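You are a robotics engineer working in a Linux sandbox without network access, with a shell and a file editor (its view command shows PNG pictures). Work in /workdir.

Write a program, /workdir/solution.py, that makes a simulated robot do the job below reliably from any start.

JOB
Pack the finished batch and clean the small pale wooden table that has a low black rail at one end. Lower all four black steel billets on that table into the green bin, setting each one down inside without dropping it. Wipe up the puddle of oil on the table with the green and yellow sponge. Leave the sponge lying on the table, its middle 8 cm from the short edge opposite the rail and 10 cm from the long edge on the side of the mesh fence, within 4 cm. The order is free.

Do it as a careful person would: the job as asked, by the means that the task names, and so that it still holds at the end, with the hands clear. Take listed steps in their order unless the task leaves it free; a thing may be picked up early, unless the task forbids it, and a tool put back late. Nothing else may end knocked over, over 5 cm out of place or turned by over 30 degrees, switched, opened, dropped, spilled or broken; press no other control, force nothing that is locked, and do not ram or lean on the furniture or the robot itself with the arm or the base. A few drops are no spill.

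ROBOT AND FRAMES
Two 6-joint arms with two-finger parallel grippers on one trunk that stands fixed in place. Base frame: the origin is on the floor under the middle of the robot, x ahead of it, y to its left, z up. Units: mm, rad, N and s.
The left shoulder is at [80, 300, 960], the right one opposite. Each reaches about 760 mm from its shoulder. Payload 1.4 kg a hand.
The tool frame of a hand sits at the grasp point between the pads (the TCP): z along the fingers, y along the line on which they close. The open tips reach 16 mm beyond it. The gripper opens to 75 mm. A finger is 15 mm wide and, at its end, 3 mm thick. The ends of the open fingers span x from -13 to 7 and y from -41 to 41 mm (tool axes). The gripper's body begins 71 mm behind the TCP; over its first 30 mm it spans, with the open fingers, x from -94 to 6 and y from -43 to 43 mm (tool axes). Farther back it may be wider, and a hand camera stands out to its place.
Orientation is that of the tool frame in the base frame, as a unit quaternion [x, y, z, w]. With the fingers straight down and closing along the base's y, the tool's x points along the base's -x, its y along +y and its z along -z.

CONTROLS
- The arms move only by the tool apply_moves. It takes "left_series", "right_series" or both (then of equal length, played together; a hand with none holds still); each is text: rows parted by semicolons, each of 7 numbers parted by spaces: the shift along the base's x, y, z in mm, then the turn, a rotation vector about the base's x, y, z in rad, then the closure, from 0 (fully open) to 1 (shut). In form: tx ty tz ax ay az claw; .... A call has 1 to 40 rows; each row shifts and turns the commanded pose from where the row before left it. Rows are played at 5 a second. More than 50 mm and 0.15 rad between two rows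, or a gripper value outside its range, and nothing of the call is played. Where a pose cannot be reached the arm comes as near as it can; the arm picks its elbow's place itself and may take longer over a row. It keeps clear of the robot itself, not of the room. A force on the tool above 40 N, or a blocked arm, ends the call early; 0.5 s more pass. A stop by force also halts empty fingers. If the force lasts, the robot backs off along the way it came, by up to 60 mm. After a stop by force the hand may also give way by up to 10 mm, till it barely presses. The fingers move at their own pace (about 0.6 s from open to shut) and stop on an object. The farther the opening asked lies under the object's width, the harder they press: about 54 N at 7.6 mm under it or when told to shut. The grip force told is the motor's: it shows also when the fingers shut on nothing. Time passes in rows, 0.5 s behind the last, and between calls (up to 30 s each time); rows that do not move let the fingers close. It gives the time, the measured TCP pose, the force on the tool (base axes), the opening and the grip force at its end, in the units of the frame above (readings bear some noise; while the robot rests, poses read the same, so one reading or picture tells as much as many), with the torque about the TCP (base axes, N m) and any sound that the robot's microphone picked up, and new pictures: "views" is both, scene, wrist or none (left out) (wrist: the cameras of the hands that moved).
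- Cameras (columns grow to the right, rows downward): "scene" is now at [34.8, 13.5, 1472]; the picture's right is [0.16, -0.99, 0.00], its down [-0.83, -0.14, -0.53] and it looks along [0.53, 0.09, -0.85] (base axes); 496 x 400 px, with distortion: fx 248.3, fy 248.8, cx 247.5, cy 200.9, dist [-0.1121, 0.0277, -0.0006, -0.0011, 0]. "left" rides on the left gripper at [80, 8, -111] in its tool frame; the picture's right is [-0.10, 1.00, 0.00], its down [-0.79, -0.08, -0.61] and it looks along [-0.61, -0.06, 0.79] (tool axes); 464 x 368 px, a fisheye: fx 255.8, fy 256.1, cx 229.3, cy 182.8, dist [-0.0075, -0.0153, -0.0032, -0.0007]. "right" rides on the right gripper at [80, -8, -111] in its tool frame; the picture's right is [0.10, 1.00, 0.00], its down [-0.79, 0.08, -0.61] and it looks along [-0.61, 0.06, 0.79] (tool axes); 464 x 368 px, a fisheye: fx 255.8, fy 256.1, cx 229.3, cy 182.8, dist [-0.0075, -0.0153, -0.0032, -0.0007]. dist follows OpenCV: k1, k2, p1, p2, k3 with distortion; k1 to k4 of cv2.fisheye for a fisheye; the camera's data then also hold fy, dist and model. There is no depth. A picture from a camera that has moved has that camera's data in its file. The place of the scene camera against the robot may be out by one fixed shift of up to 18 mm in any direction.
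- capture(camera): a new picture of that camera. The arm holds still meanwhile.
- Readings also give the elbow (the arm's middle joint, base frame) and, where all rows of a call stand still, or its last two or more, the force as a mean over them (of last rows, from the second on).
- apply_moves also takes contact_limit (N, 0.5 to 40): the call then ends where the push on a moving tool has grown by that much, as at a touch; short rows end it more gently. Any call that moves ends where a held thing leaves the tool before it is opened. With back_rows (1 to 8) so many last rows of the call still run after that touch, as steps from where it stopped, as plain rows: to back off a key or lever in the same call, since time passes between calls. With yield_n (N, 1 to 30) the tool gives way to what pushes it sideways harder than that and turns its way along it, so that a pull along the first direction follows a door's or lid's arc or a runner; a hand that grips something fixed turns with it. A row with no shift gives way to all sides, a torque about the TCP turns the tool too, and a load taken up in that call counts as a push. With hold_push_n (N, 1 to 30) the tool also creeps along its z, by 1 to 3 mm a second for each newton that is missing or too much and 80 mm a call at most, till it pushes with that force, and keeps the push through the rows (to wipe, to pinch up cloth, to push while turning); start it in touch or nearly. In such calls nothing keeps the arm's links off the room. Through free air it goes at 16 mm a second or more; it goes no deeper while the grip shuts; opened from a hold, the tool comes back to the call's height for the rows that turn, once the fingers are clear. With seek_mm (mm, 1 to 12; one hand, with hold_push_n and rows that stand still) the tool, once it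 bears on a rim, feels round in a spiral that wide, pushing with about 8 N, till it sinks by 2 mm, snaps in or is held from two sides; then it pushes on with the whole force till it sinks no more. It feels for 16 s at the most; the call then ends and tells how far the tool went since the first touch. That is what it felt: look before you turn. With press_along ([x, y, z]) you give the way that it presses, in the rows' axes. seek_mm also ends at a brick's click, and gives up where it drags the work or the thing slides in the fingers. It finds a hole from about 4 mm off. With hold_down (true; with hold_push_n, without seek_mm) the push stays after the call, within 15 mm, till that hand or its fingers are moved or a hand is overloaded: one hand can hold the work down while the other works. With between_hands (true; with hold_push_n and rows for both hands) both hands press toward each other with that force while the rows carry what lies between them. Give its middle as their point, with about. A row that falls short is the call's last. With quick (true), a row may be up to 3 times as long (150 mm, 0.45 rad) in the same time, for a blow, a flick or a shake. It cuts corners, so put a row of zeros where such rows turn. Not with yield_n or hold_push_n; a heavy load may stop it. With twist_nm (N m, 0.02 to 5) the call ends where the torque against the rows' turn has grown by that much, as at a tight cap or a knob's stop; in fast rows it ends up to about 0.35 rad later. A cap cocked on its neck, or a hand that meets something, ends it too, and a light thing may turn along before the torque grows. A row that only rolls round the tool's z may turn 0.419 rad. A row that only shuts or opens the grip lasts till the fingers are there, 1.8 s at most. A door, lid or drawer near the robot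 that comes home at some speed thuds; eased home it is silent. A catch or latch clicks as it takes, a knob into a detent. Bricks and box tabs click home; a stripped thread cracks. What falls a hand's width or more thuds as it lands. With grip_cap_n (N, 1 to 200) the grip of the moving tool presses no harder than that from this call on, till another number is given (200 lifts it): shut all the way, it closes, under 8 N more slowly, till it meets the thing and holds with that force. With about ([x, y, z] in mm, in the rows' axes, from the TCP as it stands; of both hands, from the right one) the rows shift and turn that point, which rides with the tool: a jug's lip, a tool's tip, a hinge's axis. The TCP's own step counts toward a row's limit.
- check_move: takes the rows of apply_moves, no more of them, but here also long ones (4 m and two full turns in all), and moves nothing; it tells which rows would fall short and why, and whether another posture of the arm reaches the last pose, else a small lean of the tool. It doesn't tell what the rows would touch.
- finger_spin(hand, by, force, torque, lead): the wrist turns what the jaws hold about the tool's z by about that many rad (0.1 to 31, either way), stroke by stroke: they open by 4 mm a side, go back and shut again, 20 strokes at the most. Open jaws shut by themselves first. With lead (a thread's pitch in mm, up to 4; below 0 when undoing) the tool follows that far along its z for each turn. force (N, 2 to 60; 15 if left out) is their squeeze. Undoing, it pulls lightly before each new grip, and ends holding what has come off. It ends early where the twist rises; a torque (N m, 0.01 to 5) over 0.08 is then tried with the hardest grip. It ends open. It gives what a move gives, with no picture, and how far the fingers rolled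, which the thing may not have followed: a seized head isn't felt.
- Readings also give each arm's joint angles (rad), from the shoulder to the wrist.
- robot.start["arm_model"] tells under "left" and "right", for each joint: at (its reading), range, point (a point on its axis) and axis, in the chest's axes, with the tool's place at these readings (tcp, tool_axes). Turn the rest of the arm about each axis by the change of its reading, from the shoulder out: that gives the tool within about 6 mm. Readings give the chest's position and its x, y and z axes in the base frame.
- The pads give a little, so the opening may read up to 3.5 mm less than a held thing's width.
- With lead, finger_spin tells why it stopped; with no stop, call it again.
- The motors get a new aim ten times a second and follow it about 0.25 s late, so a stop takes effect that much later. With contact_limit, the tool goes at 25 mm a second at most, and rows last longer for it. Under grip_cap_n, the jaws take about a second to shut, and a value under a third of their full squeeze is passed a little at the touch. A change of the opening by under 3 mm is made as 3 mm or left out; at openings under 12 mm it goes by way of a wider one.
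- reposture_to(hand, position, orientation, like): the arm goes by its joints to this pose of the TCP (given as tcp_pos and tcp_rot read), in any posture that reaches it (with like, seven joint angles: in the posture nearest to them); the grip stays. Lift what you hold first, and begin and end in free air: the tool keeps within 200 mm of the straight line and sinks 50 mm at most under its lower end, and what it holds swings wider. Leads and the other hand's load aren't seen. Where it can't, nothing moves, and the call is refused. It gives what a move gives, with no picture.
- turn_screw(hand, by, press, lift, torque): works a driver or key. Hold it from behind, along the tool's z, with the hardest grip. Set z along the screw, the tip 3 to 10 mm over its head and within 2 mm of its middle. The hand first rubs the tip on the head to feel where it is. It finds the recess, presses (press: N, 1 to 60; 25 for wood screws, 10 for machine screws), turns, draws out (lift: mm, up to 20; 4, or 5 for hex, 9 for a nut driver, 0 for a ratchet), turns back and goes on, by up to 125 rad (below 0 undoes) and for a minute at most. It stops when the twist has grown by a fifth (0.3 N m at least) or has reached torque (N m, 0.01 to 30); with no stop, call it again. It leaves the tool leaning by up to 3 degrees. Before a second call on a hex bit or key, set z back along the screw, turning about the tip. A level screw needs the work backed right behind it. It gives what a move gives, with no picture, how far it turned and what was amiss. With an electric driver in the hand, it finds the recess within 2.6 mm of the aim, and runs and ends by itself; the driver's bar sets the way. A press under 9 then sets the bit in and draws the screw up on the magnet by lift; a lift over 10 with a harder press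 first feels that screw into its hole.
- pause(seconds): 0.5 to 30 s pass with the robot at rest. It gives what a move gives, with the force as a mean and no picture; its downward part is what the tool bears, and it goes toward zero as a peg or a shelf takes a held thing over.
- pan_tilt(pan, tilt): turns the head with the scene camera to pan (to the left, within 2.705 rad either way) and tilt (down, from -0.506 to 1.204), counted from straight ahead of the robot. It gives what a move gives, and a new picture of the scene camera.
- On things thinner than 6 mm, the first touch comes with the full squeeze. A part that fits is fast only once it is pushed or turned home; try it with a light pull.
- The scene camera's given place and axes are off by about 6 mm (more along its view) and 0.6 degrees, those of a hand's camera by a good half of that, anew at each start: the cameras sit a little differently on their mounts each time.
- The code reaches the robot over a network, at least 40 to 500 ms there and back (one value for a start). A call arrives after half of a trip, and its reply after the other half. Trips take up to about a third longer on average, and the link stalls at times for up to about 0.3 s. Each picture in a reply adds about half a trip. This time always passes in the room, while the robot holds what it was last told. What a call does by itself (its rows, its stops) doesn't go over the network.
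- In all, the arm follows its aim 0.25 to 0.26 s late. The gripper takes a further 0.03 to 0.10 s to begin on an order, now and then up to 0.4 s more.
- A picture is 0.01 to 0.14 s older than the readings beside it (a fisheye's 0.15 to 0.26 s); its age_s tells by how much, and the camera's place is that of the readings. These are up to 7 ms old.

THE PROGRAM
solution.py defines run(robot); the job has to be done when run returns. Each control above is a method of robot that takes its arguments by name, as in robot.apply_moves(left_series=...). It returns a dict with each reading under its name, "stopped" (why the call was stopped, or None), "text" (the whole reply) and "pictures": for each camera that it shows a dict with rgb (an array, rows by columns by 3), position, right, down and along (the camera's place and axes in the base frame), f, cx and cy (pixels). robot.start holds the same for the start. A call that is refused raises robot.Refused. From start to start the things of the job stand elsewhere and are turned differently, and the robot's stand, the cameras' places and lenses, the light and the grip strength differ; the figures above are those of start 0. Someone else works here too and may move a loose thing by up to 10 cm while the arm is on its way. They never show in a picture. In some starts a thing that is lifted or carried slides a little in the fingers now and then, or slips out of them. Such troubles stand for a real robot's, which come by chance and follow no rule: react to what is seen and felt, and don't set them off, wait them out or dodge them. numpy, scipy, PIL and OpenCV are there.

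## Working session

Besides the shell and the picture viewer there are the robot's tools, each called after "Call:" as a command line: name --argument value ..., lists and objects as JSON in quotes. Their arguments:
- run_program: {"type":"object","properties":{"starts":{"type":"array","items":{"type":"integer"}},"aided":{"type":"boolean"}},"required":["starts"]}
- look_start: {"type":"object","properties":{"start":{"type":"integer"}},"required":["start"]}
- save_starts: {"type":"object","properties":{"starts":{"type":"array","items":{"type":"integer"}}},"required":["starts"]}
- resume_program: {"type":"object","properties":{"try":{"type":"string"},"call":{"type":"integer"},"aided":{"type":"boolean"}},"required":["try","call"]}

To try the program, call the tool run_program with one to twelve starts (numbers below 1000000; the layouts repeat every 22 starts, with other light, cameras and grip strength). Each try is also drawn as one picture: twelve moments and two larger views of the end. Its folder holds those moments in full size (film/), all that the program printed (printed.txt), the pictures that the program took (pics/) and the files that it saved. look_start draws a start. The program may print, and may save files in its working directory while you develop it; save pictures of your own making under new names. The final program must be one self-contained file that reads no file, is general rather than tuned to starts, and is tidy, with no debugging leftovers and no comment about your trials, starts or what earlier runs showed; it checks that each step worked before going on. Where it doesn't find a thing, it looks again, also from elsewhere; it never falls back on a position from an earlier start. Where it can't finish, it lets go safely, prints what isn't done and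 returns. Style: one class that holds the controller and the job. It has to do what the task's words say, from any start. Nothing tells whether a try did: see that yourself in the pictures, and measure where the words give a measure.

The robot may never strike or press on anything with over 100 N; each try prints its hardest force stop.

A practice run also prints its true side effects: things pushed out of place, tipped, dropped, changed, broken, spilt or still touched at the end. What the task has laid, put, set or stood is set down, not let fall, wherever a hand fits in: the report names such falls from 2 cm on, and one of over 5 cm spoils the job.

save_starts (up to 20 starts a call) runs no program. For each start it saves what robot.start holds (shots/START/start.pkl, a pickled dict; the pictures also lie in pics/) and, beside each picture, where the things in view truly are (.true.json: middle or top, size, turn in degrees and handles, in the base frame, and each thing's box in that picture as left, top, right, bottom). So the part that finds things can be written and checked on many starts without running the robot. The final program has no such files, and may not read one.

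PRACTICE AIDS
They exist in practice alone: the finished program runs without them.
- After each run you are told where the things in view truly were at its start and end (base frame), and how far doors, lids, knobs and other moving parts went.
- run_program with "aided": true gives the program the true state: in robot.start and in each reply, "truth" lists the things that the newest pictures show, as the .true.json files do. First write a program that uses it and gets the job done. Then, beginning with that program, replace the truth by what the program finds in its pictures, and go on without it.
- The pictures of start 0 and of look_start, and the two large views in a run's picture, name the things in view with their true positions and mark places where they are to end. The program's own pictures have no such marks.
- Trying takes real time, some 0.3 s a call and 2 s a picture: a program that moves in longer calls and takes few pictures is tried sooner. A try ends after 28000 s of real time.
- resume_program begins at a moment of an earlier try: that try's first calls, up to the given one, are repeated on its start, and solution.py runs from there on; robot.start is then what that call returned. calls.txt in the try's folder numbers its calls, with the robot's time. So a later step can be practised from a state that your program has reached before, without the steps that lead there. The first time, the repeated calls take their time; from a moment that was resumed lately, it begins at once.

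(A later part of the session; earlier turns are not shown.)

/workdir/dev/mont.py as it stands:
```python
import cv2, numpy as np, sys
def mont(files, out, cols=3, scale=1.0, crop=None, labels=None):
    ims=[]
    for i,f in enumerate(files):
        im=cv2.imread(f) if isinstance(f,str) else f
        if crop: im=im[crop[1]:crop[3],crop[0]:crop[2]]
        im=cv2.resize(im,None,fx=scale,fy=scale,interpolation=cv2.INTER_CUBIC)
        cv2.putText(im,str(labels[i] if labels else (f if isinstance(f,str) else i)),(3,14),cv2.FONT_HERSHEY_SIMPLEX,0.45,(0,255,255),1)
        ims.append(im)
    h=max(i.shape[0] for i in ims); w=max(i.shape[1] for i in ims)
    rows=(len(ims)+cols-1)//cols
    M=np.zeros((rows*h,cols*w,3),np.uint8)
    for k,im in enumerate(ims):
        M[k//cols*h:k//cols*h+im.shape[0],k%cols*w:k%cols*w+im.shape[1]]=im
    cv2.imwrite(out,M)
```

View /workdir/dev/m0.png

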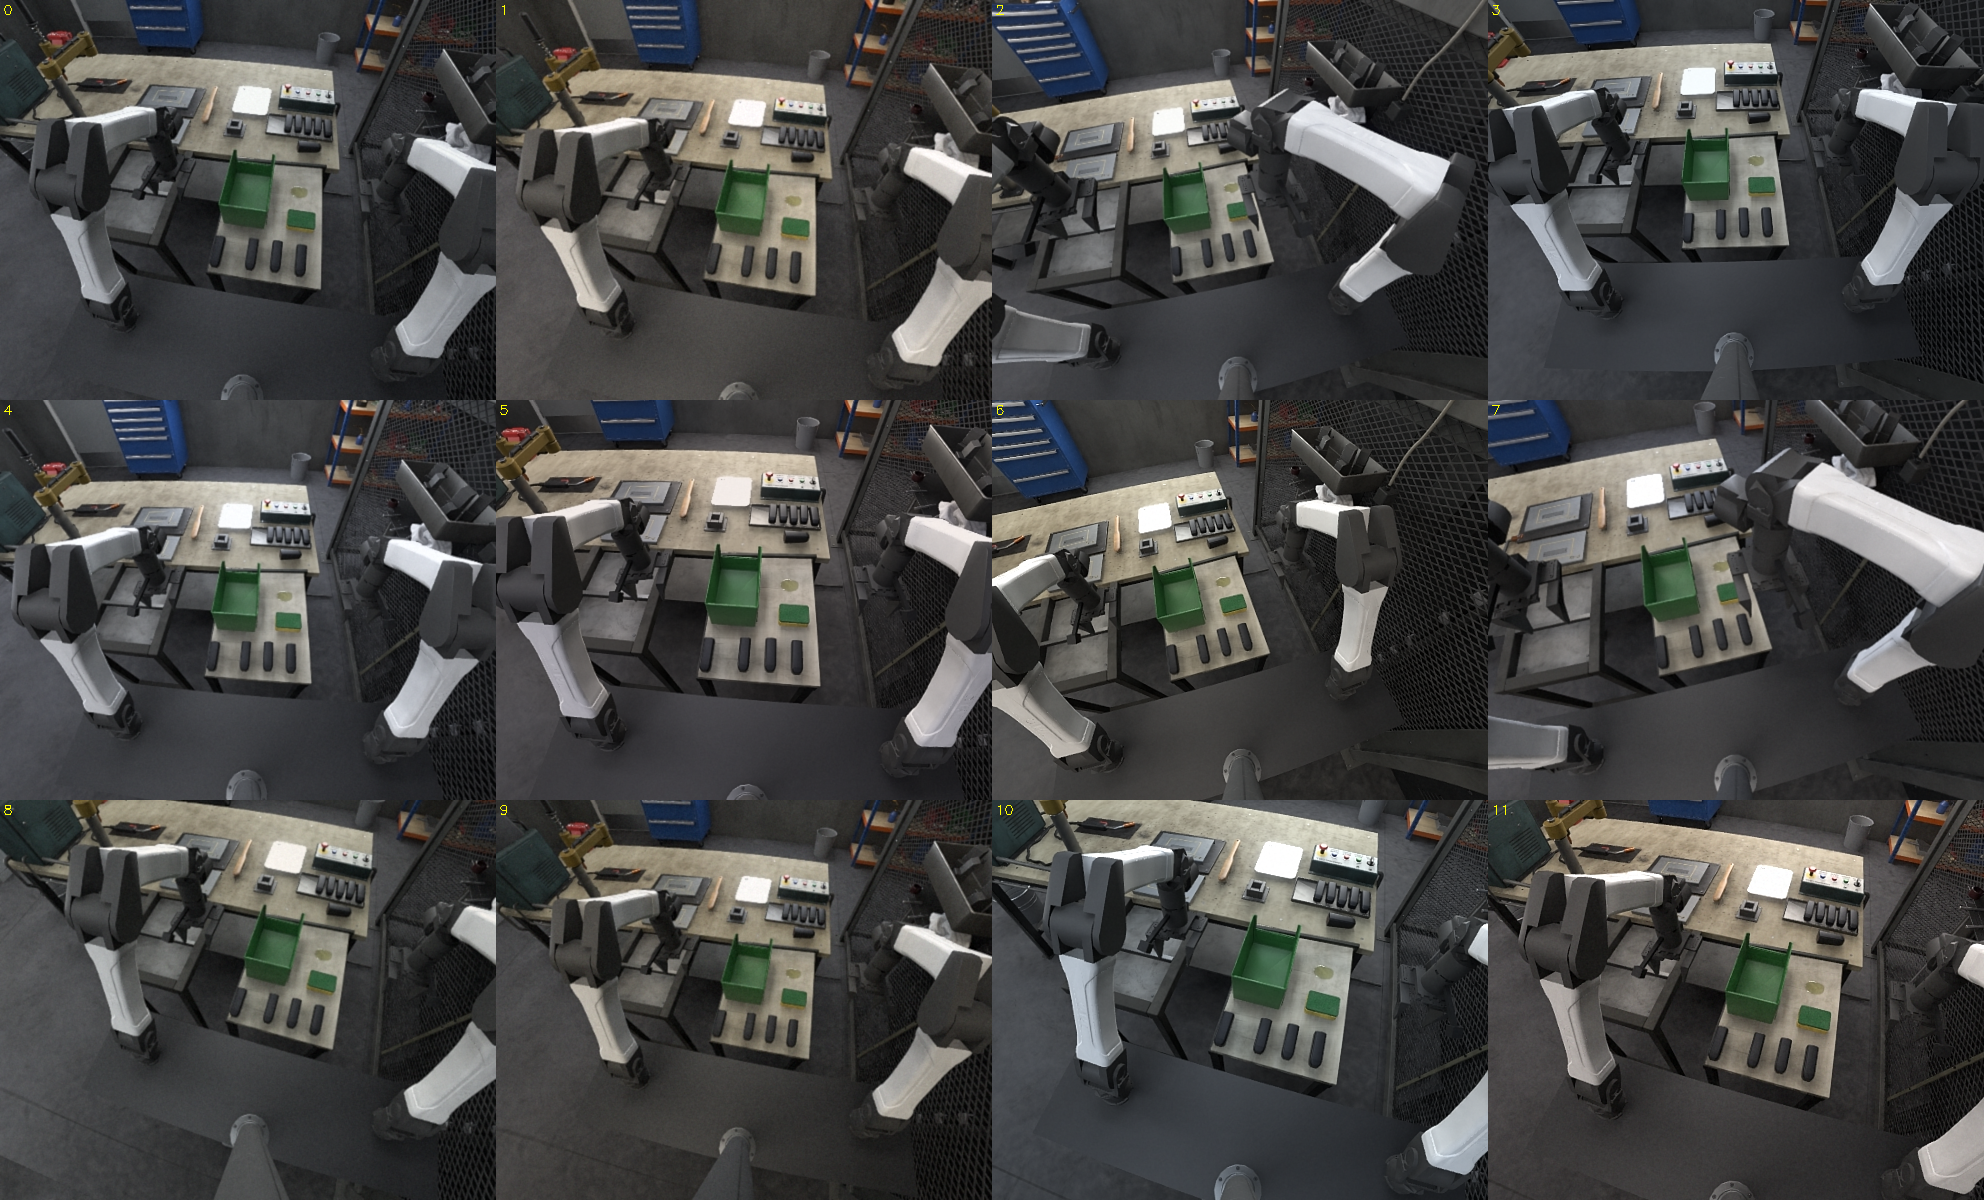

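View /workdir/dev/m1.png

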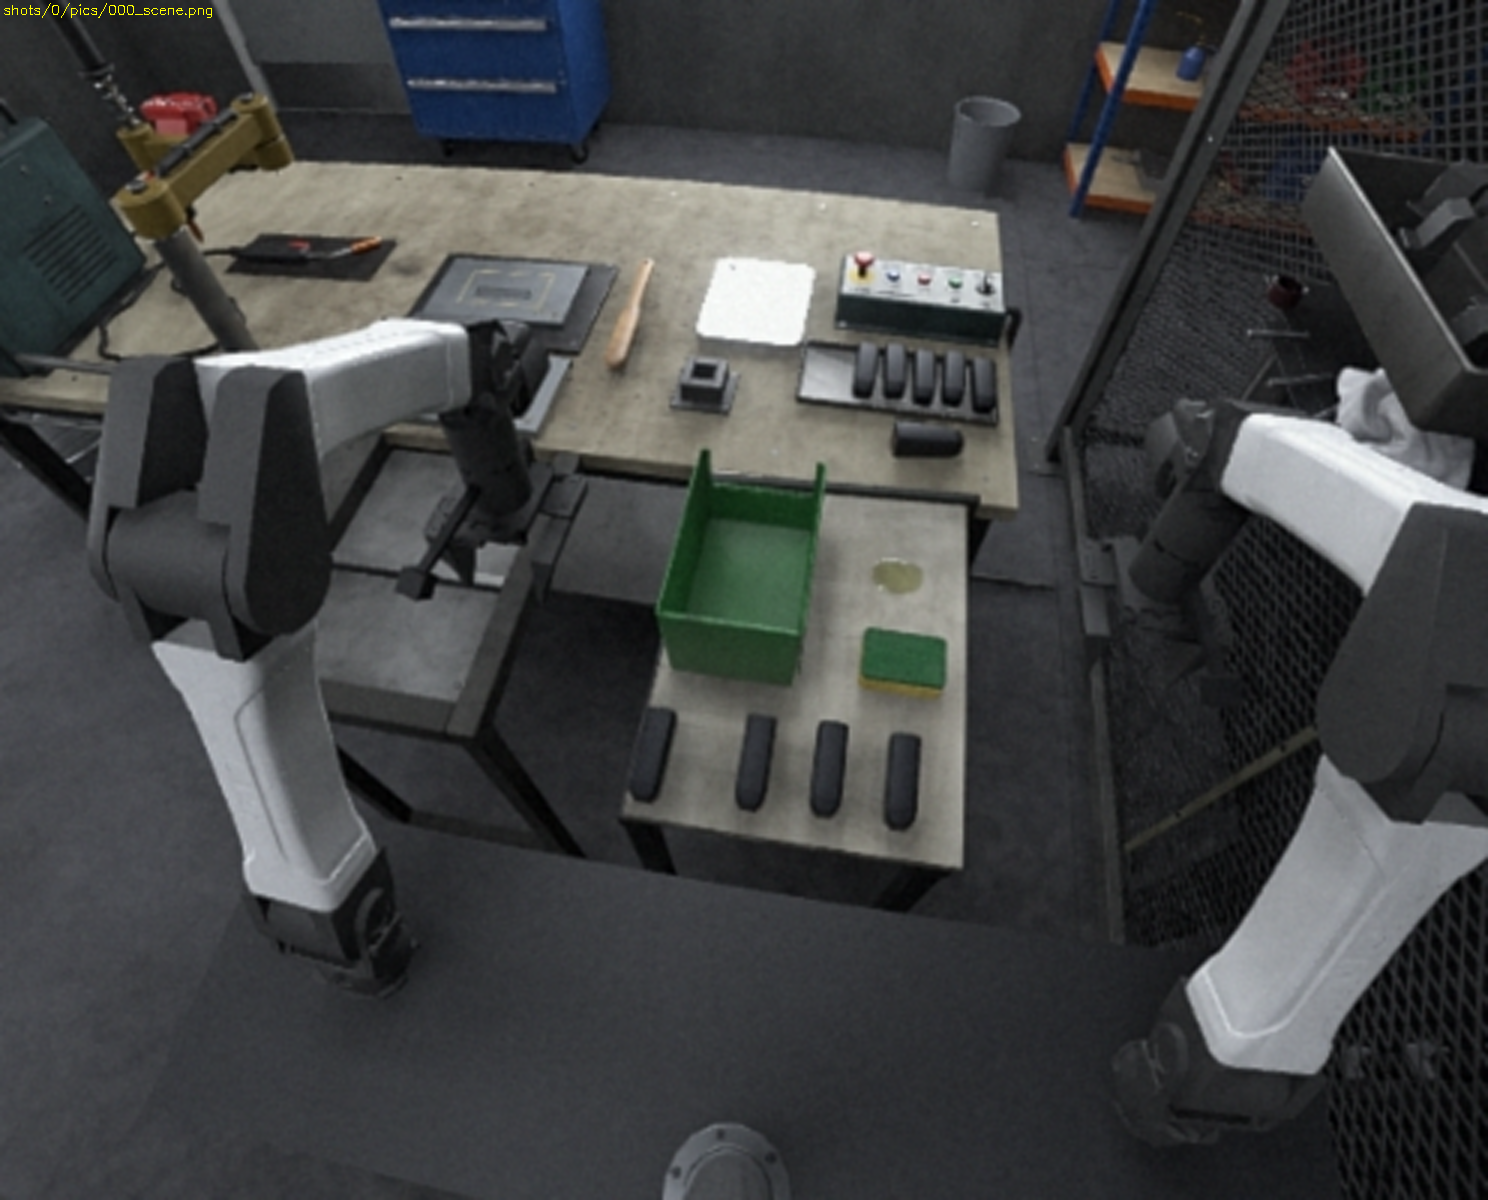

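```bash
cd /workdir; python3 -c "
import json,pickle
for i in range(40):
    t=json.load(open(f'shots/{i}/pics/000_scene.true.json'))['things']
    d=pickle.load(open(f'shots/{i}/start.pkl','rb'))
    print('--',i,d['head pan, tilt'],d['chest position'],d['left_tcp_pos'],d['right_tcp_pos'])
    if i>=24: continue
    for o in t:
        n=o['name']
        if n=='ground steel billet': print('  B',o['centre'],o['size'],o['yaw'],end='')
    print()
    for o in t:
        n=o['name']
        if n=='pass bin': print('  bin',o['centre'],o['size'],o['yaw'],o.get('handles'))
        if n=='sponge': print('  sponge',o['centre'],o['corners'])
        if n=='billet table': print('  table',o['top'],o['size'],o['yaw'])
"
```

```text
-- 0 [0.166, 1.009] [-0.0, -0.0, 960.0] [397.2, 298.3, 885.5] [399.8, -299.9, 884.7]
  B [319.0, -117.0, 736.0] [33.0, 99.0, 33.0] 90.0  B [321.0, -41.0, 736.0] [33.0, 99.0, 33.0] 90.0  B [316.0, 36.0, 736.0] [33.0, 99.0, 33.0] 90.0  B [306.0, 143.0, 736.0] [33.0, 99.0, 33.0] 90.0
  bin [530.0, 80.0, 782.0] [150.0, 235.0, 125.0] 90.0 [[644.0, 80.0, 785.0]]
  sponge [460.0, -110.0, 736.0] [[430.0, -65.0, 723.0], [430.0, -155.0, 723.0], [490.0, -155.0, 723.0], [490.0, -65.0, 749.0]]
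  table [455.0, -12.0, 720.0] [331.0, 413.0] 90.0
-- 1 [0.155, 0.955] [0.1, -0.1, 959.8] [394.2, 301.4, 889.1] [399.5, -299.9, 884.4]
  B [319.0, -117.0, 736.0] [33.0, 99.0, 33.0] 90.0  B [321.0, -41.0, 736.0] [33.0, 99.0, 33.0] 90.0  B [316.0, 36.0, 736.0] [33.0, 99.0, 33.0] 90.0  B [306.0, 143.0, 736.0] [33.0, 99.0, 33.0] 90.0
  bin [530.0, 80.0, 782.0] [150.0, 235.0, 125.0] 90.0 [[644.0, 80.0, 785.0]]
  sponge [460.0, -110.0, 736.0] [[430.0, -65.0, 723.0], [430.0, -155.0, 723.0], [490.0, -155.0, 723.0], [490.0, -65.0, 749.0]]
  table [455.0, -12.0, 720.0] [331.0, 413.0] 90.0
-- 2 [-0.215, 0.986] [-0.1, -0.0, 959.9] [305.3, 299.3, 1032.7] [238.6, -133.5, 1034.5]
  B [319.0, -117.0, 736.0] [33.0, 99.0, 33.0] 90.0  B [321.0, -41.0, 736.0] [33.0, 99.0, 33.0] 90.0  B [316.0, 36.0, 736.0] [33.0, 99.0, 33.0] 90.0  B [306.0, 143.0, 736.0] [33.0, 99.0, 33.0] 90.0
  bin [530.0, 80.0, 782.0] [150.0, 235.0, 125.0] 90.0 [[644.0, 80.0, 785.0]]
  sponge [460.0, -110.0, 736.0] [[430.0, -65.0, 723.0], [430.0, -155.0, 723.0], [490.0, -155.0, 723.0], [490.0, -65.0, 749.0]]
  table [455.0, -12.0, 720.0] [331.0, 413.0] 90.0
-- 3 [-0.033, 1.082] [0.3, -0.1, 960.0] [398.4, 302.5, 884.6] [396.9, -299.5, 884.3]
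  B [319.0, -117.0, 736.0] [33.0, 99.0, 33.0] 90.0  B [321.0, -41.0, 736.0] [33.0, 99.0, 33.0] 90.0  B [316.0, 36.0, 736.0] [33.0, 99.0, 33.0] 90.0  B [306.0, 143.0, 736.0] [33.0, 99.0, 33.0] 90.0
  bin [530.0, 80.0, 782.0] [150.0, 235.0, 125.0] 90.0 [[644.0, 80.0, 785.0]]
  sponge [460.0, -110.0, 736.0] [[430.0, -65.0, 723.0], [430.0, -155.0, 723.0], [490.0, -155.0, 723.0], [490.0, -65.0, 749.0]]
  table [455.0, -12.0, 720.0] [331.0, 413.0] 90.0
-- 4 [0.082, 0.962] [0.0, 0.1, 960.0] [393.8, 302.0, 892.6] [398.6, -299.3, 884.5]
  B [319.0, -117.0, 736.0] [33.0, 99.0, 33.0] 90.0  B [321.0, -41.0, 736.0] [33.0, 99.0, 33.0] 90.0  B [316.0, 36.0, 736.0] [33.0, 99.0, 33.0] 90.0  B [306.0, 143.0, 736.0] [33.0, 99.0, 33.0] 90.0
  bin [530.0, 80.0, 782.0] [150.0, 235.0, 125.0] 90.0 [[644.0, 80.0, 785.0]]
  sponge [460.0, -110.0, 736.0] [[430.0, -65.0, 723.0], [430.0, -155.0, 723.0], [490.0, -155.0, 723.0], [490.0, -65.0, 749.0]]
  table [455.0, -12.0, 720.0] [331.0, 413.0] 90.0
-- 5 [0.08, 0.995] [-0.1, 0.1, 959.9] [398.2, 300.4, 885.7] [398.9, -299.5, 884.3]
  B [319.0, -117.0, 736.0] [33.0, 99.0, 33.0] 90.0  B [321.0, -41.0, 736.0] [33.0, 99.0, 33.0] 90.0  B [316.0, 36.0, 736.0] [33.0, 99.0, 33.0] 90.0  B [306.0, 143.0, 736.0] [33.0, 99.0, 33.0] 90.0
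  bin [530.0, 80.0, 782.0] [150.0, 235.0, 125.0] 90.0 [[644.0, 80.0, 785.0]]
  sponge [460.0, -110.0, 736.0] [[430.0, -65.0, 723.0], [430.0, -155.0, 723.0], [490.0, -155.0, 723.0], [490.0, -65.0, 749.0]]
  table [455.0, -12.0, 720.0] [331.0, 413.0] 90.0
-- 6 [-0.271, 1.025] [0.1, -0.2, 960.0] [397.8, 302.9, 885.6] [399.1, -302.9, 884.8]
  B [319.0, -117.0, 736.0] [33.0, 99.0, 33.0] 90.0  B [321.0, -41.0, 736.0] [33.0, 99.0, 33.0] 90.0  B [316.0, 36.0, 736.0] [33.0, 99.0, 33.0] 90.0  B [306.0, 143.0, 736.0] [33.0, 99.0, 33.0] 90.0
  bin [530.0, 80.0, 782.0] [150.0, 235.0, 125.0] 90.0 [[644.0, 80.0, 785.0]]
  sponge [460.0, -110.0, 736.0] [[430.0, -65.0, 723.0], [430.0, -155.0, 723.0], [490.0, -155.0, 723.0], [490.0, -65.0, 749.0]]
  table [455.0, -12.0, 720.0] [331.0, 413.0] 90.0
-- 7 [-0.246, 1.068] [-0.1, 0.1, 960.1] [305.7, 302.4, 1033.3] [236.0, -135.1, 1034.6]
  B [319.0, -117.0, 736.0] [33.0, 99.0, 33.0] 90.0  B [321.0, -41.0, 736.0] [33.0, 99.0, 33.0] 90.0  B [316.0, 36.0, 736.0] [33.0, 99.0, 33.0] 90.0  B [306.0, 143.0, 736.0] [33.0, 99.0, 33.0] 90.0
  bin [530.0, 80.0, 782.0] [150.0, 235.0, 125.0] 90.0 [[644.0, 80.0, 785.0]]
  sponge [460.0, -110.0, 736.0] [[430.0, -65.0, 723.0], [430.0, -155.0, 723.0], [490.0, -155.0, 723.0], [490.0, -65.0, 749.0]]
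  table [455.0, -12.0, 720.0] [331.0, 413.0] 90.0
-- 8 [0.297, 1.154] [-0.0, 0.2, 960.1] [397.2, 298.4, 885.5] [399.5, -299.8, 884.6]
  B [319.0, -117.0, 736.0] [33.0, 99.0, 33.0] 90.0  B [321.0, -41.0, 736.0] [33.0, 99.0, 33.0] 90.0  B [316.0, 36.0, 736.0] [33.0, 99.0, 33.0] 90.0  B [306.0, 143.0, 736.0] [33.0, 99.0, 33.0] 90.0
  bin [530.0, 80.0, 782.0] [150.0, 235.0, 125.0] 90.0 [[644.0, 80.0, 785.0]]
  sponge [460.0, -110.0, 736.0] [[430.0, -65.0, 723.0], [430.0, -155.0, 723.0], [490.0, -155.0, 723.0], [490.0, -65.0, 749.0]]
  table [455.0, -12.0, 720.0] [331.0, 413.0] 90.0
-- 9 [0.182, 1.068] [-0.1, 0.2, 959.9] [397.6, 300.3, 885.7] [397.9, -299.3, 884.5]
  B [319.0, -117.0, 736.0] [33.0, 99.0, 33.0] 90.0  B [321.0, -41.0, 736.0] [33.0, 99.0, 33.0] 90.0  B [316.0, 36.0, 736.0] [33.0, 99.0, 33.0] 90.0  B [306.0, 143.0, 736.0] [33.0, 99.0, 33.0] 90.0
  bin [530.0, 80.0, 782.0] [150.0, 235.0, 125.0] 90.0 [[644.0, 80.0, 785.0]]
  sponge [460.0, -110.0, 736.0] [[430.0, -65.0, 723.0], [430.0, -155.0, 723.0], [490.0, -155.0, 723.0], [490.0, -65.0, 749.0]]
  table [455.0, -12.0, 720.0] [331.0, 413.0] 90.0
-- 10 [0.281, 1.08] [-0.3, -0.0, 960.3] [398.9, 302.7, 885.6] [398.1, -301.0, 884.3]
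  B [319.0, -117.0, 736.0] [33.0, 99.0, 33.0] 90.0  B [321.0, -41.0, 736.0] [33.0, 99.0, 33.0] 90.0  B [316.0, 36.0, 736.0] [33.0, 99.0, 33.0] 90.0  B [306.0, 143.0, 736.0] [33.0, 99.0, 33.0] 90.0
  bin [530.0, 80.0, 782.0] [150.0, 235.0, 125.0] 90.0 [[644.0, 80.0, 785.0]]
  sponge [460.0, -110.0, 736.0] [[430.0, -65.0, 723.0], [430.0, -155.0, 723.0], [490.0, -155.0, 723.0], [490.0, -65.0, 749.0]]
  table [455.0, -12.0, 720.0] [331.0, 413.0] 90.0
-- 11 [0.278, 1.028] [-0.1, -0.2, 960.1] [396.7, 299.7, 884.7] [393.5, -302.5, 884.7]
  B [319.0, -117.0, 736.0] [33.0, 99.0, 33.0] 90.0  B [321.0, -41.0, 736.0] [33.0, 99.0, 33.0] 90.0  B [316.0, 36.0, 736.0] [33.0, 99.0, 33.0] 90.0  B [306.0, 143.0, 736.0] [33.0, 99.0, 33.0] 90.0
  bin [530.0, 80.0, 782.0] [150.0, 235.0, 125.0] 90.0 [[644.0, 80.0, 785.0]]
  sponge [460.0, -110.0, 736.0] [[430.0, -65.0, 723.0], [430.0, -155.0, 723.0], [490.0, -155.0, 723.0], [490.0, -65.0, 749.0]]
  table [455.0, -12.0, 720.0] [331.0, 413.0] 90.0
-- 12 [0.293, 1.047] [-0.0, -0.1, 959.9] [398.2, 303.7, 885.9] [399.4, -299.8, 884.7]
  B [319.0, -117.0, 736.0] [33.0, 99.0, 33.0] 90.0  B [321.0, -41.0, 736.0] [33.0, 99.0, 33.0] 90.0  B [316.0, 36.0, 736.0] [33.0, 99.0, 33.0] 90.0  B [306.0, 143.0, 736.0] [33.0, 99.0, 33.0] 90.0
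  bin [530.0, 80.0, 782.0] [150.0, 235.0, 125.0] 90.0 [[644.0, 80.0, 785.0]]
  sponge [460.0, -110.0, 736.0] [[430.0, -65.0, 723.0], [430.0, -155.0, 723.0], [490.0, -155.0, 723.0], [490.0, -65.0, 749.0]]
  table [455.0, -12.0, 720.0] [331.0, 413.0] 90.0
-- 13 [0.117, 1.145] [-0.0, 0.0, 959.9] [398.3, 298.8, 886.1] [398.1, -301.0, 884.5]
  B [319.0, -117.0, 736.0] [33.0, 99.0, 33.0] 90.0  B [321.0, -41.0, 736.0] [33.0, 99.0, 33.0] 90.0  B [316.0, 36.0, 736.0] [33.0, 99.0, 33.0] 90.0  B [306.0, 143.0, 736.0] [33.0, 99.0, 33.0] 90.0
  bin [530.0, 80.0, 782.0] [150.0, 235.0, 125.0] 90.0 [[644.0, 80.0, 785.0]]
  sponge [460.0, -110.0, 736.0] [[430.0, -65.0, 723.0], [430.0, -155.0, 723.0], [490.0, -155.0, 723.0], [490.0, -65.0, 749.0]]
  table [455.0, -12.0, 720.0] [331.0, 413.0] 90.0
-- 14 [0.145, 1.068] [0.0, 0.0, 960.0] [304.4, 300.1, 1033.6] [235.5, -136.1, 1034.8]
  B [319.0, -117.0, 736.0] [33.0, 99.0, 33.0] 90.0  B [321.0, -41.0, 736.0] [33.0, 99.0, 33.0] 90.0  B [316.0, 36.0, 736.0] [33.0, 99.0, 33.0] 90.0  B [306.0, 143.0, 736.0] [33.0, 99.0, 33.0] 90.0
  bin [530.0, 80.0, 782.0] [150.0, 235.0, 125.0] 90.0 [[644.0, 80.0, 785.0]]
  sponge [460.0, -110.0, 736.0] [[430.0, -65.0, 723.0], [430.0, -155.0, 723.0], [490.0, -155.0, 723.0], [490.0, -65.0, 749.0]]
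  table [455.0, -12.0, 720.0] [331.0, 413.0] 90.0
-- 15 [0.11, 1.058] [-0.2, -0.0, 960.0] [305.1, 300.0, 1033.5] [236.0, -135.1, 1034.9]
  B [319.0, -117.0, 736.0] [33.0, 99.0, 33.0] 90.0  B [321.0, -41.0, 736.0] [33.0, 99.0, 33.0] 90.0  B [316.0, 36.0, 736.0] [33.0, 99.0, 33.0] 90.0  B [306.0, 143.0, 736.0] [33.0, 99.0, 33.0] 90.0
  bin [530.0, 80.0, 782.0] [150.0, 235.0, 125.0] 90.0 [[644.0, 80.0, 785.0]]
  sponge [460.0, -110.0, 736.0] [[430.0, -65.0, 723.0], [430.0, -155.0, 723.0], [490.0, -155.0, 723.0], [490.0, -65.0, 749.0]]
  table [455.0, -12.0, 720.0] [331.0, 413.0] 90.0
-- 16 [0.129, 0.969] [-0.2, 0.2, 959.9] [396.5, 300.4, 884.0] [239.3, -137.0, 1037.2]
  B [319.0, -117.0, 736.0] [33.0, 99.0, 33.0] 90.0  B [321.0, -41.0, 736.0] [33.0, 99.0, 33.0] 90.0  B [316.0, 36.0, 736.0] [33.0, 99.0, 33.0] 90.0  B [306.0, 143.0, 736.0] [33.0, 99.0, 33.0] 90.0
  bin [530.0, 80.0, 782.0] [150.0, 235.0, 125.0] 90.0 [[644.0, 80.0, 785.0]]
  sponge [460.0, -110.0, 736.0] [[430.0, -65.0, 723.0], [430.0, -155.0, 723.0], [490.0, -155.0, 723.0], [490.0, -65.0, 749.0]]
  table [455.0, -12.0, 720.0] [331.0, 413.0] 90.0
-- 17 [-0.197, 1.042] [-0.0, -0.0, 960.0] [396.8, 301.5, 885.5] [398.5, -299.2, 884.3]
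  B [319.0, -117.0, 736.0] [33.0, 99.0, 33.0] 90.0  B [321.0, -41.0, 736.0] [33.0, 99.0, 33.0] 90.0  B [316.0, 36.0, 736.0] [33.0, 99.0, 33.0] 90.0  B [306.0, 143.0, 736.0] [33.0, 99.0, 33.0] 90.0
  bin [530.0, 80.0, 782.0] [150.0, 235.0, 125.0] 90.0 [[644.0, 80.0, 785.0]]
  sponge [460.0, -110.0, 736.0] [[430.0, -65.0, 723.0], [430.0, -155.0, 723.0], [490.0, -155.0, 723.0], [490.0, -65.0, 749.0]]
  table [455.0, -12.0, 720.0] [331.0, 413.0] 90.0
-- 18 [0.024, 0.99] [0.1, -0.1, 959.9] [305.2, 302.4, 1032.7] [236.2, -135.1, 1034.6]
  B [319.0, -117.0, 736.0] [33.0, 99.0, 33.0] 90.0  B [321.0, -41.0, 736.0] [33.0, 99.0, 33.0] 90.0  B [316.0, 36.0, 736.0] [33.0, 99.0, 33.0] 90.0  B [306.0, 143.0, 736.0] [33.0, 99.0, 33.0] 90.0
  bin [530.0, 80.0, 782.0] [150.0, 235.0, 125.0] 90.0 [[644.0, 80.0, 785.0]]
  sponge [460.0, -110.0, 736.0] [[430.0, -65.0, 723.0], [430.0, -155.0, 723.0], [490.0, -155.0, 723.0], [490.0, -65.0, 749.0]]
  table [455.0, -12.0, 720.0] [331.0, 413.0] 90.0
-- 19 [-0.288, 1.201] [-0.1, -0.1, 960.0] [397.9, 299.1, 885.5] [397.5, -299.9, 884.5]
  B [319.0, -117.0, 736.0] [33.0, 99.0, 33.0] 90.0  B [321.0, -41.0, 736.0] [33.0, 99.0, 33.0] 90.0  B [316.0, 36.0, 736.0] [33.0, 99.0, 33.0] 90.0  B [306.0, 143.0, 736.0] [33.0, 99.0, 33.0] 90.0
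  bin [530.0, 80.0, 782.0] [150.0, 235.0, 125.0] 90.0 [[644.0, 80.0, 785.0]]
  sponge [460.0, -110.0, 736.0] [[430.0, -65.0, 723.0], [430.0, -155.0, 723.0], [490.0, -155.0, 723.0], [490.0, -65.0, 749.0]]
  table [455.0, -12.0, 720.0] [331.0, 413.0] 90.0
-- 20 [-0.319, 0.958] [-0.1, -0.1, 960.0] [397.5, 300.4, 885.5] [397.1, -301.0, 884.6]
  B [319.0, -117.0, 736.0] [33.0, 99.0, 33.0] 90.0  B [321.0, -41.0, 736.0] [33.0, 99.0, 33.0] 90.0  B [316.0, 36.0, 736.0] [33.0, 99.0, 33.0] 90.0  B [306.0, 143.0, 736.0] [33.0, 99.0, 33.0] 90.0
  bin [530.0, 80.0, 782.0] [150.0, 235.0, 125.0] 90.0 [[644.0, 80.0, 785.0]]
  sponge [460.0, -110.0, 736.0] [[430.0, -65.0, 723.0], [430.0, -155.0, 723.0], [490.0, -155.0, 723.0], [490.0, -65.0, 749.0]]
  table [455.0, -12.0, 720.0] [331.0, 413.0] 90.0
-- 21 [0.166, 1.044] [-0.0, -0.2, 959.9] [306.2, 298.6, 1033.5] [234.1, -483.3, 1033.7]
  B [369.0, -167.0, 736.0] [33.0, 99.0, 33.0] 90.0  B [371.0, -91.0, 736.0] [33.0, 99.0, 33.0] 90.0  B [366.0, -14.0, 736.0] [33.0, 99.0, 33.0] 90.0  B [356.0, 93.0, 736.0] [33.0, 99.0, 33.0] 90.0
  bin [580.0, 30.0, 782.0] [150.0, 235.0, 125.0] 90.0 [[694.0, 30.0, 785.0]]
  sponge [510.0, -160.0, 736.0] [[480.0, -115.0, 723.0], [480.0, -205.0, 723.0], [540.0, -205.0, 723.0], [540.0, -115.0, 749.0]]
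  table [505.0, -62.0, 720.0] [331.0, 413.0] 90.0
-- 22 [-0.269, 1.016] [-0.1, 0.0, 960.0] [397.0, 298.4, 885.3] [399.8, -300.2, 884.7]
  B [319.0, -117.0, 736.0] [33.0, 99.0, 33.0] 90.0  B [321.0, -41.0, 736.0] [33.0, 99.0, 33.0] 90.0  B [316.0, 36.0, 736.0] [33.0, 99.0, 33.0] 90.0  B [306.0, 143.0, 736.0] [33.0, 99.0, 33.0] 90.0
  bin [530.0, 80.0, 782.0] [150.0, 235.0, 125.0] 90.0 [[644.0, 80.0, 785.0]]
  sponge [460.0, -110.0, 736.0] [[430.0, -65.0, 723.0], [430.0, -155.0, 723.0], [490.0, -155.0, 723.0], [490.0, -65.0, 749.0]]
  table [455.0, -12.0, 720.0] [331.0, 413.0] 90.0
-- 23 [-0.197, 0.958] [-0.0, 0.0, 960.0] [394.8, 299.3, 889.5] [399.6, -300.1, 884.4]
  B [319.0, -117.0, 736.0] [33.0, 99.0, 33.0] 90.0  B [321.0, -41.0, 736.0] [33.0, 99.0, 33.0] 90.0  B [316.0, 36.0, 736.0] [33.0, 99.0, 33.0] 90.0  B [306.0, 143.0, 736.0] [33.0, 99.0, 33.0] 90.0
  bin [530.0, 80.0, 782.0] [150.0, 235.0, 125.0] 90.0 [[644.0, 80.0, 785.0]]
  sponge [460.0, -110.0, 736.0] [[430.0, -65.0, 723.0], [430.0, -155.0, 723.0], [490.0, -155.0, 723.0], [490.0, -65.0, 749.0]]
  table [455.0, -12.0, 720.0] [331.0, 413.0] 90.0
-- 24 [0.33, 1.173] [0.0, -0.1, 960.0] [396.5, 300.2, 884.3] [398.5, -299.6, 884.2]
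-- 25 [-0.25, 1.122] [-0.0, 0.1, 960.2] [398.3, 300.4, 885.3] [396.9, -303.1, 884.5]
-- 26 [0.361, 0.918] [0.1, -0.1, 960.0] [393.7, 301.9, 892.6] [398.5, -299.5, 884.9]
-- 27 [0.321, 1.168] [0.1, -0.0, 960.2] [398.1, 297.0, 885.8] [399.0, -299.5, 884.5]
-- 28 [0.094, 1.054] [0.0, -0.1, 960.1] [398.2, 300.5, 885.4] [399.4, -299.7, 884.6]
-- 29 [0.318, 1.166] [-0.2, -0.1, 959.8] [397.2, 300.0, 885.4] [397.9, -299.3, 884.3]
-- 30 [-0.058, 0.962] [0.1, -0.1, 960.1] [397.5, 302.4, 885.4] [399.6, -299.7, 884.4]
-- 31 [0.326, 1.129] [0.0, -0.0, 960.1] [397.6, 302.5, 885.9] [397.6, -303.0, 884.6]
-- 32 [-0.37, 0.946] [-0.1, -0.0, 959.9] [398.9, 301.1, 885.6] [398.3, -301.0, 884.4]
-- 33 [0.323, 1.094] [-0.2, -0.1, 960.2] [396.5, 297.6, 885.2] [393.7, -302.7, 884.6]
-- 34 [-0.248, 1.112] [-0.1, 0.2, 960.1] [398.4, 303.7, 885.5] [399.2, -299.8, 884.5]
-- 35 [0.009, 0.918] [-0.1, 0.1, 959.8] [398.6, 299.3, 886.1] [398.1, -299.6, 884.4]
-- 36 [0.255, 1.011] [-0.1, 0.1, 960.0] [395.0, 299.8, 888.0] [397.4, -302.8, 884.8]
-- 37 [0.34, 1.012] [-0.0, -0.1, 960.2] [396.7, 300.1, 885.8] [397.4, -303.2, 884.8]
-- 38 [-0.323, 1.173] [-0.2, -0.1, 959.8] [396.5, 300.3, 885.2] [397.7, -299.4, 884.5]
-- 39 [-0.298, 0.934] [0.2, 0.1, 960.1] [396.5, 298.4, 885.3] [398.3, -302.9, 884.6]
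```

```bash
cd /workdir; python3 -c "
import sys; sys.path.insert(0,'dev')
from mont import *
mont([f'shots/{i}/pics/000_scene.png' for i in range(12,24)],'dev/m0.png',cols=4,labels=list(range(12,24)))
mont([f'shots/{i}/pics/000_{c}.png' for i in (0,2,21) for c in ('left','right')],'dev/m1.png',cols=2,scale=1.5)
import json
for i in range(22,40):
    t=json.load(open(f'shots/{i}/pics/000_scene.true.json'))['things']
    print(i,[ (o['name'][:6],o.get('centre',o.get('top'))) for o in t if o['name'] in('pass bin','sponge','billet table')])
names={}
for i in range(40):
  for c in ('scene','left','right'):
    for o in json.load(open(f'shots/{i}/pics/000_{c}.true.json'))['things']:
        if i!=21: names.setdefault((o['name'],str(o.get('centre',o.get('top'))),str(o.get('size'))),[]).append(i)
for k,v in sorted(names.items()): print(k,len(v))
"
```

```text
22 [('pass b', [530.0, 80.0, 782.0]), ('sponge', [460.0, -110.0, 736.0]), ('billet', [455.0, -12.0, 720.0])]
23 [('pass b', [530.0, 80.0, 782.0]), ('sponge', [460.0, -110.0, 736.0]), ('billet', [455.0, -12.0, 720.0])]
24 [('pass b', [530.0, 80.0, 782.0]), ('sponge', [460.0, -110.0, 736.0]), ('billet', [455.0, -12.0, 720.0])]
25 [('pass b', [530.0, 80.0, 782.0]), ('sponge', [460.0, -110.0, 736.0]), ('billet', [455.0, -12.0, 720.0])]
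26 [('pass b', [530.0, 80.0, 782.0]), ('sponge', [460.0, -110.0, 736.0]), ('billet', [455.0, -12.0, 720.0])]
27 [('pass b', [530.0, 80.0, 782.0]), ('sponge', [460.0, -110.0, 736.0]), ('billet', [455.0, -12.0, 720.0])]
28 [('pass b', [530.0, 80.0, 782.0]), ('sponge', [460.0, -110.0, 736.0]), ('billet', [455.0, -12.0, 720.0])]
29 [('pass b', [530.0, 80.0, 782.0]), ('sponge', [460.0, -110.0, 736.0]), ('billet', [455.0, -12.0, 720.0])]
30 [('pass b', [530.0, 80.0, 782.0]), ('sponge', [460.0, -110.0, 736.0]), ('billet', [455.0, -12.0, 720.0])]
31 [('pass b', [530.0, 80.0, 782.0]), ('sponge', [460.0, -110.0, 736.0]), ('billet', [455.0, -12.0, 720.0])]
32 [('pass b', [530.0, 80.0, 782.0]), ('sponge', [460.0, -110.0, 736.0]), ('billet', [455.0, -12.0, 720.0])]
33 [('pass b', [530.0, 80.0, 782.0]), ('sponge', [460.0, -110.0, 736.0]), ('billet', [455.0, -12.0, 720.0])]
34 [('pass b', [530.0, 80.0, 782.0]), ('sponge', [460.0, -110.0, 736.0]), ('billet', [455.0, -12.0, 720.0])]
35 [('pass b', [530.0, 80.0, 782.0]), ('sponge', [460.0, -110.0, 736.0]), ('billet', [455.0, -12.0, 720.0])]
36 [('pass b', [530.0, 80.0, 782.0]), ('sponge', [460.0, -110.0, 736.0]), ('billet', [455.0, -12.0, 720.0])]
37 [('pass b', [530.0, 80.0, 782.0]), ('sponge', [460.0, -110.0, 736.0]), ('billet', [455.0, -12.0, 720.0])]
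38 [('pass b', [530.0, 80.0, 782.0]), ('sponge', [460.0, -110.0, 736.0]), ('billet', [455.0, -12.0, 720.0])]
39 [('pass b', [530.0, 80.0, 782.0]), ('sponge', [460.0, -110.0, 736.0]), ('billet', [455.0, -12.0, 720.0])]
('bent T-handle hex key', '[687.0, -460.0, 872.0]', '[84.0, 7.0, 293.0]') 99
('billet table', '[455.0, -12.0, 720.0]', '[331.0, 413.0]') 117
('crumpled white rag', '[608.0, -525.0, 1040.0]', 'None') 99
('ground steel billet', '[306.0, 143.0, 736.0]', '[33.0, 99.0, 33.0]') 117
('ground steel billet', '[316.0, 36.0, 736.0]', '[33.0, 99.0, 33.0]') 117
('ground steel billet', '[319.0, -117.0, 736.0]', '[33.0, 99.0, 33.0]') 117
('ground steel billet', '[321.0, -41.0, 736.0]', '[33.0, 99.0, 33.0]') 117
('long T-handle hex key', '[759.0, -453.0, 827.0]', '[72.0, 8.0, 383.0]') 99
('pass bin', '[530.0, 80.0, 782.0]', '[150.0, 235.0, 125.0]') 117
('short T-handle hex key', '[631.0, -458.0, 902.0]', '[78.0, 7.0, 233.0]') 99
('spare clamp jaw', '[581.0, -472.0, 1141.0]', '[32.0, 30.0, 66.0]') 60
('spare clamp jaw', '[592.0, -560.0, 1152.0]', '[32.0, 30.0, 87.0]') 57
('spare clamp jaw', '[611.0, -515.0, 1156.0]', '[32.0, 40.0, 95.0]') 60
('sponge', '[460.0, -110.0, 736.0]', 'None') 117
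```

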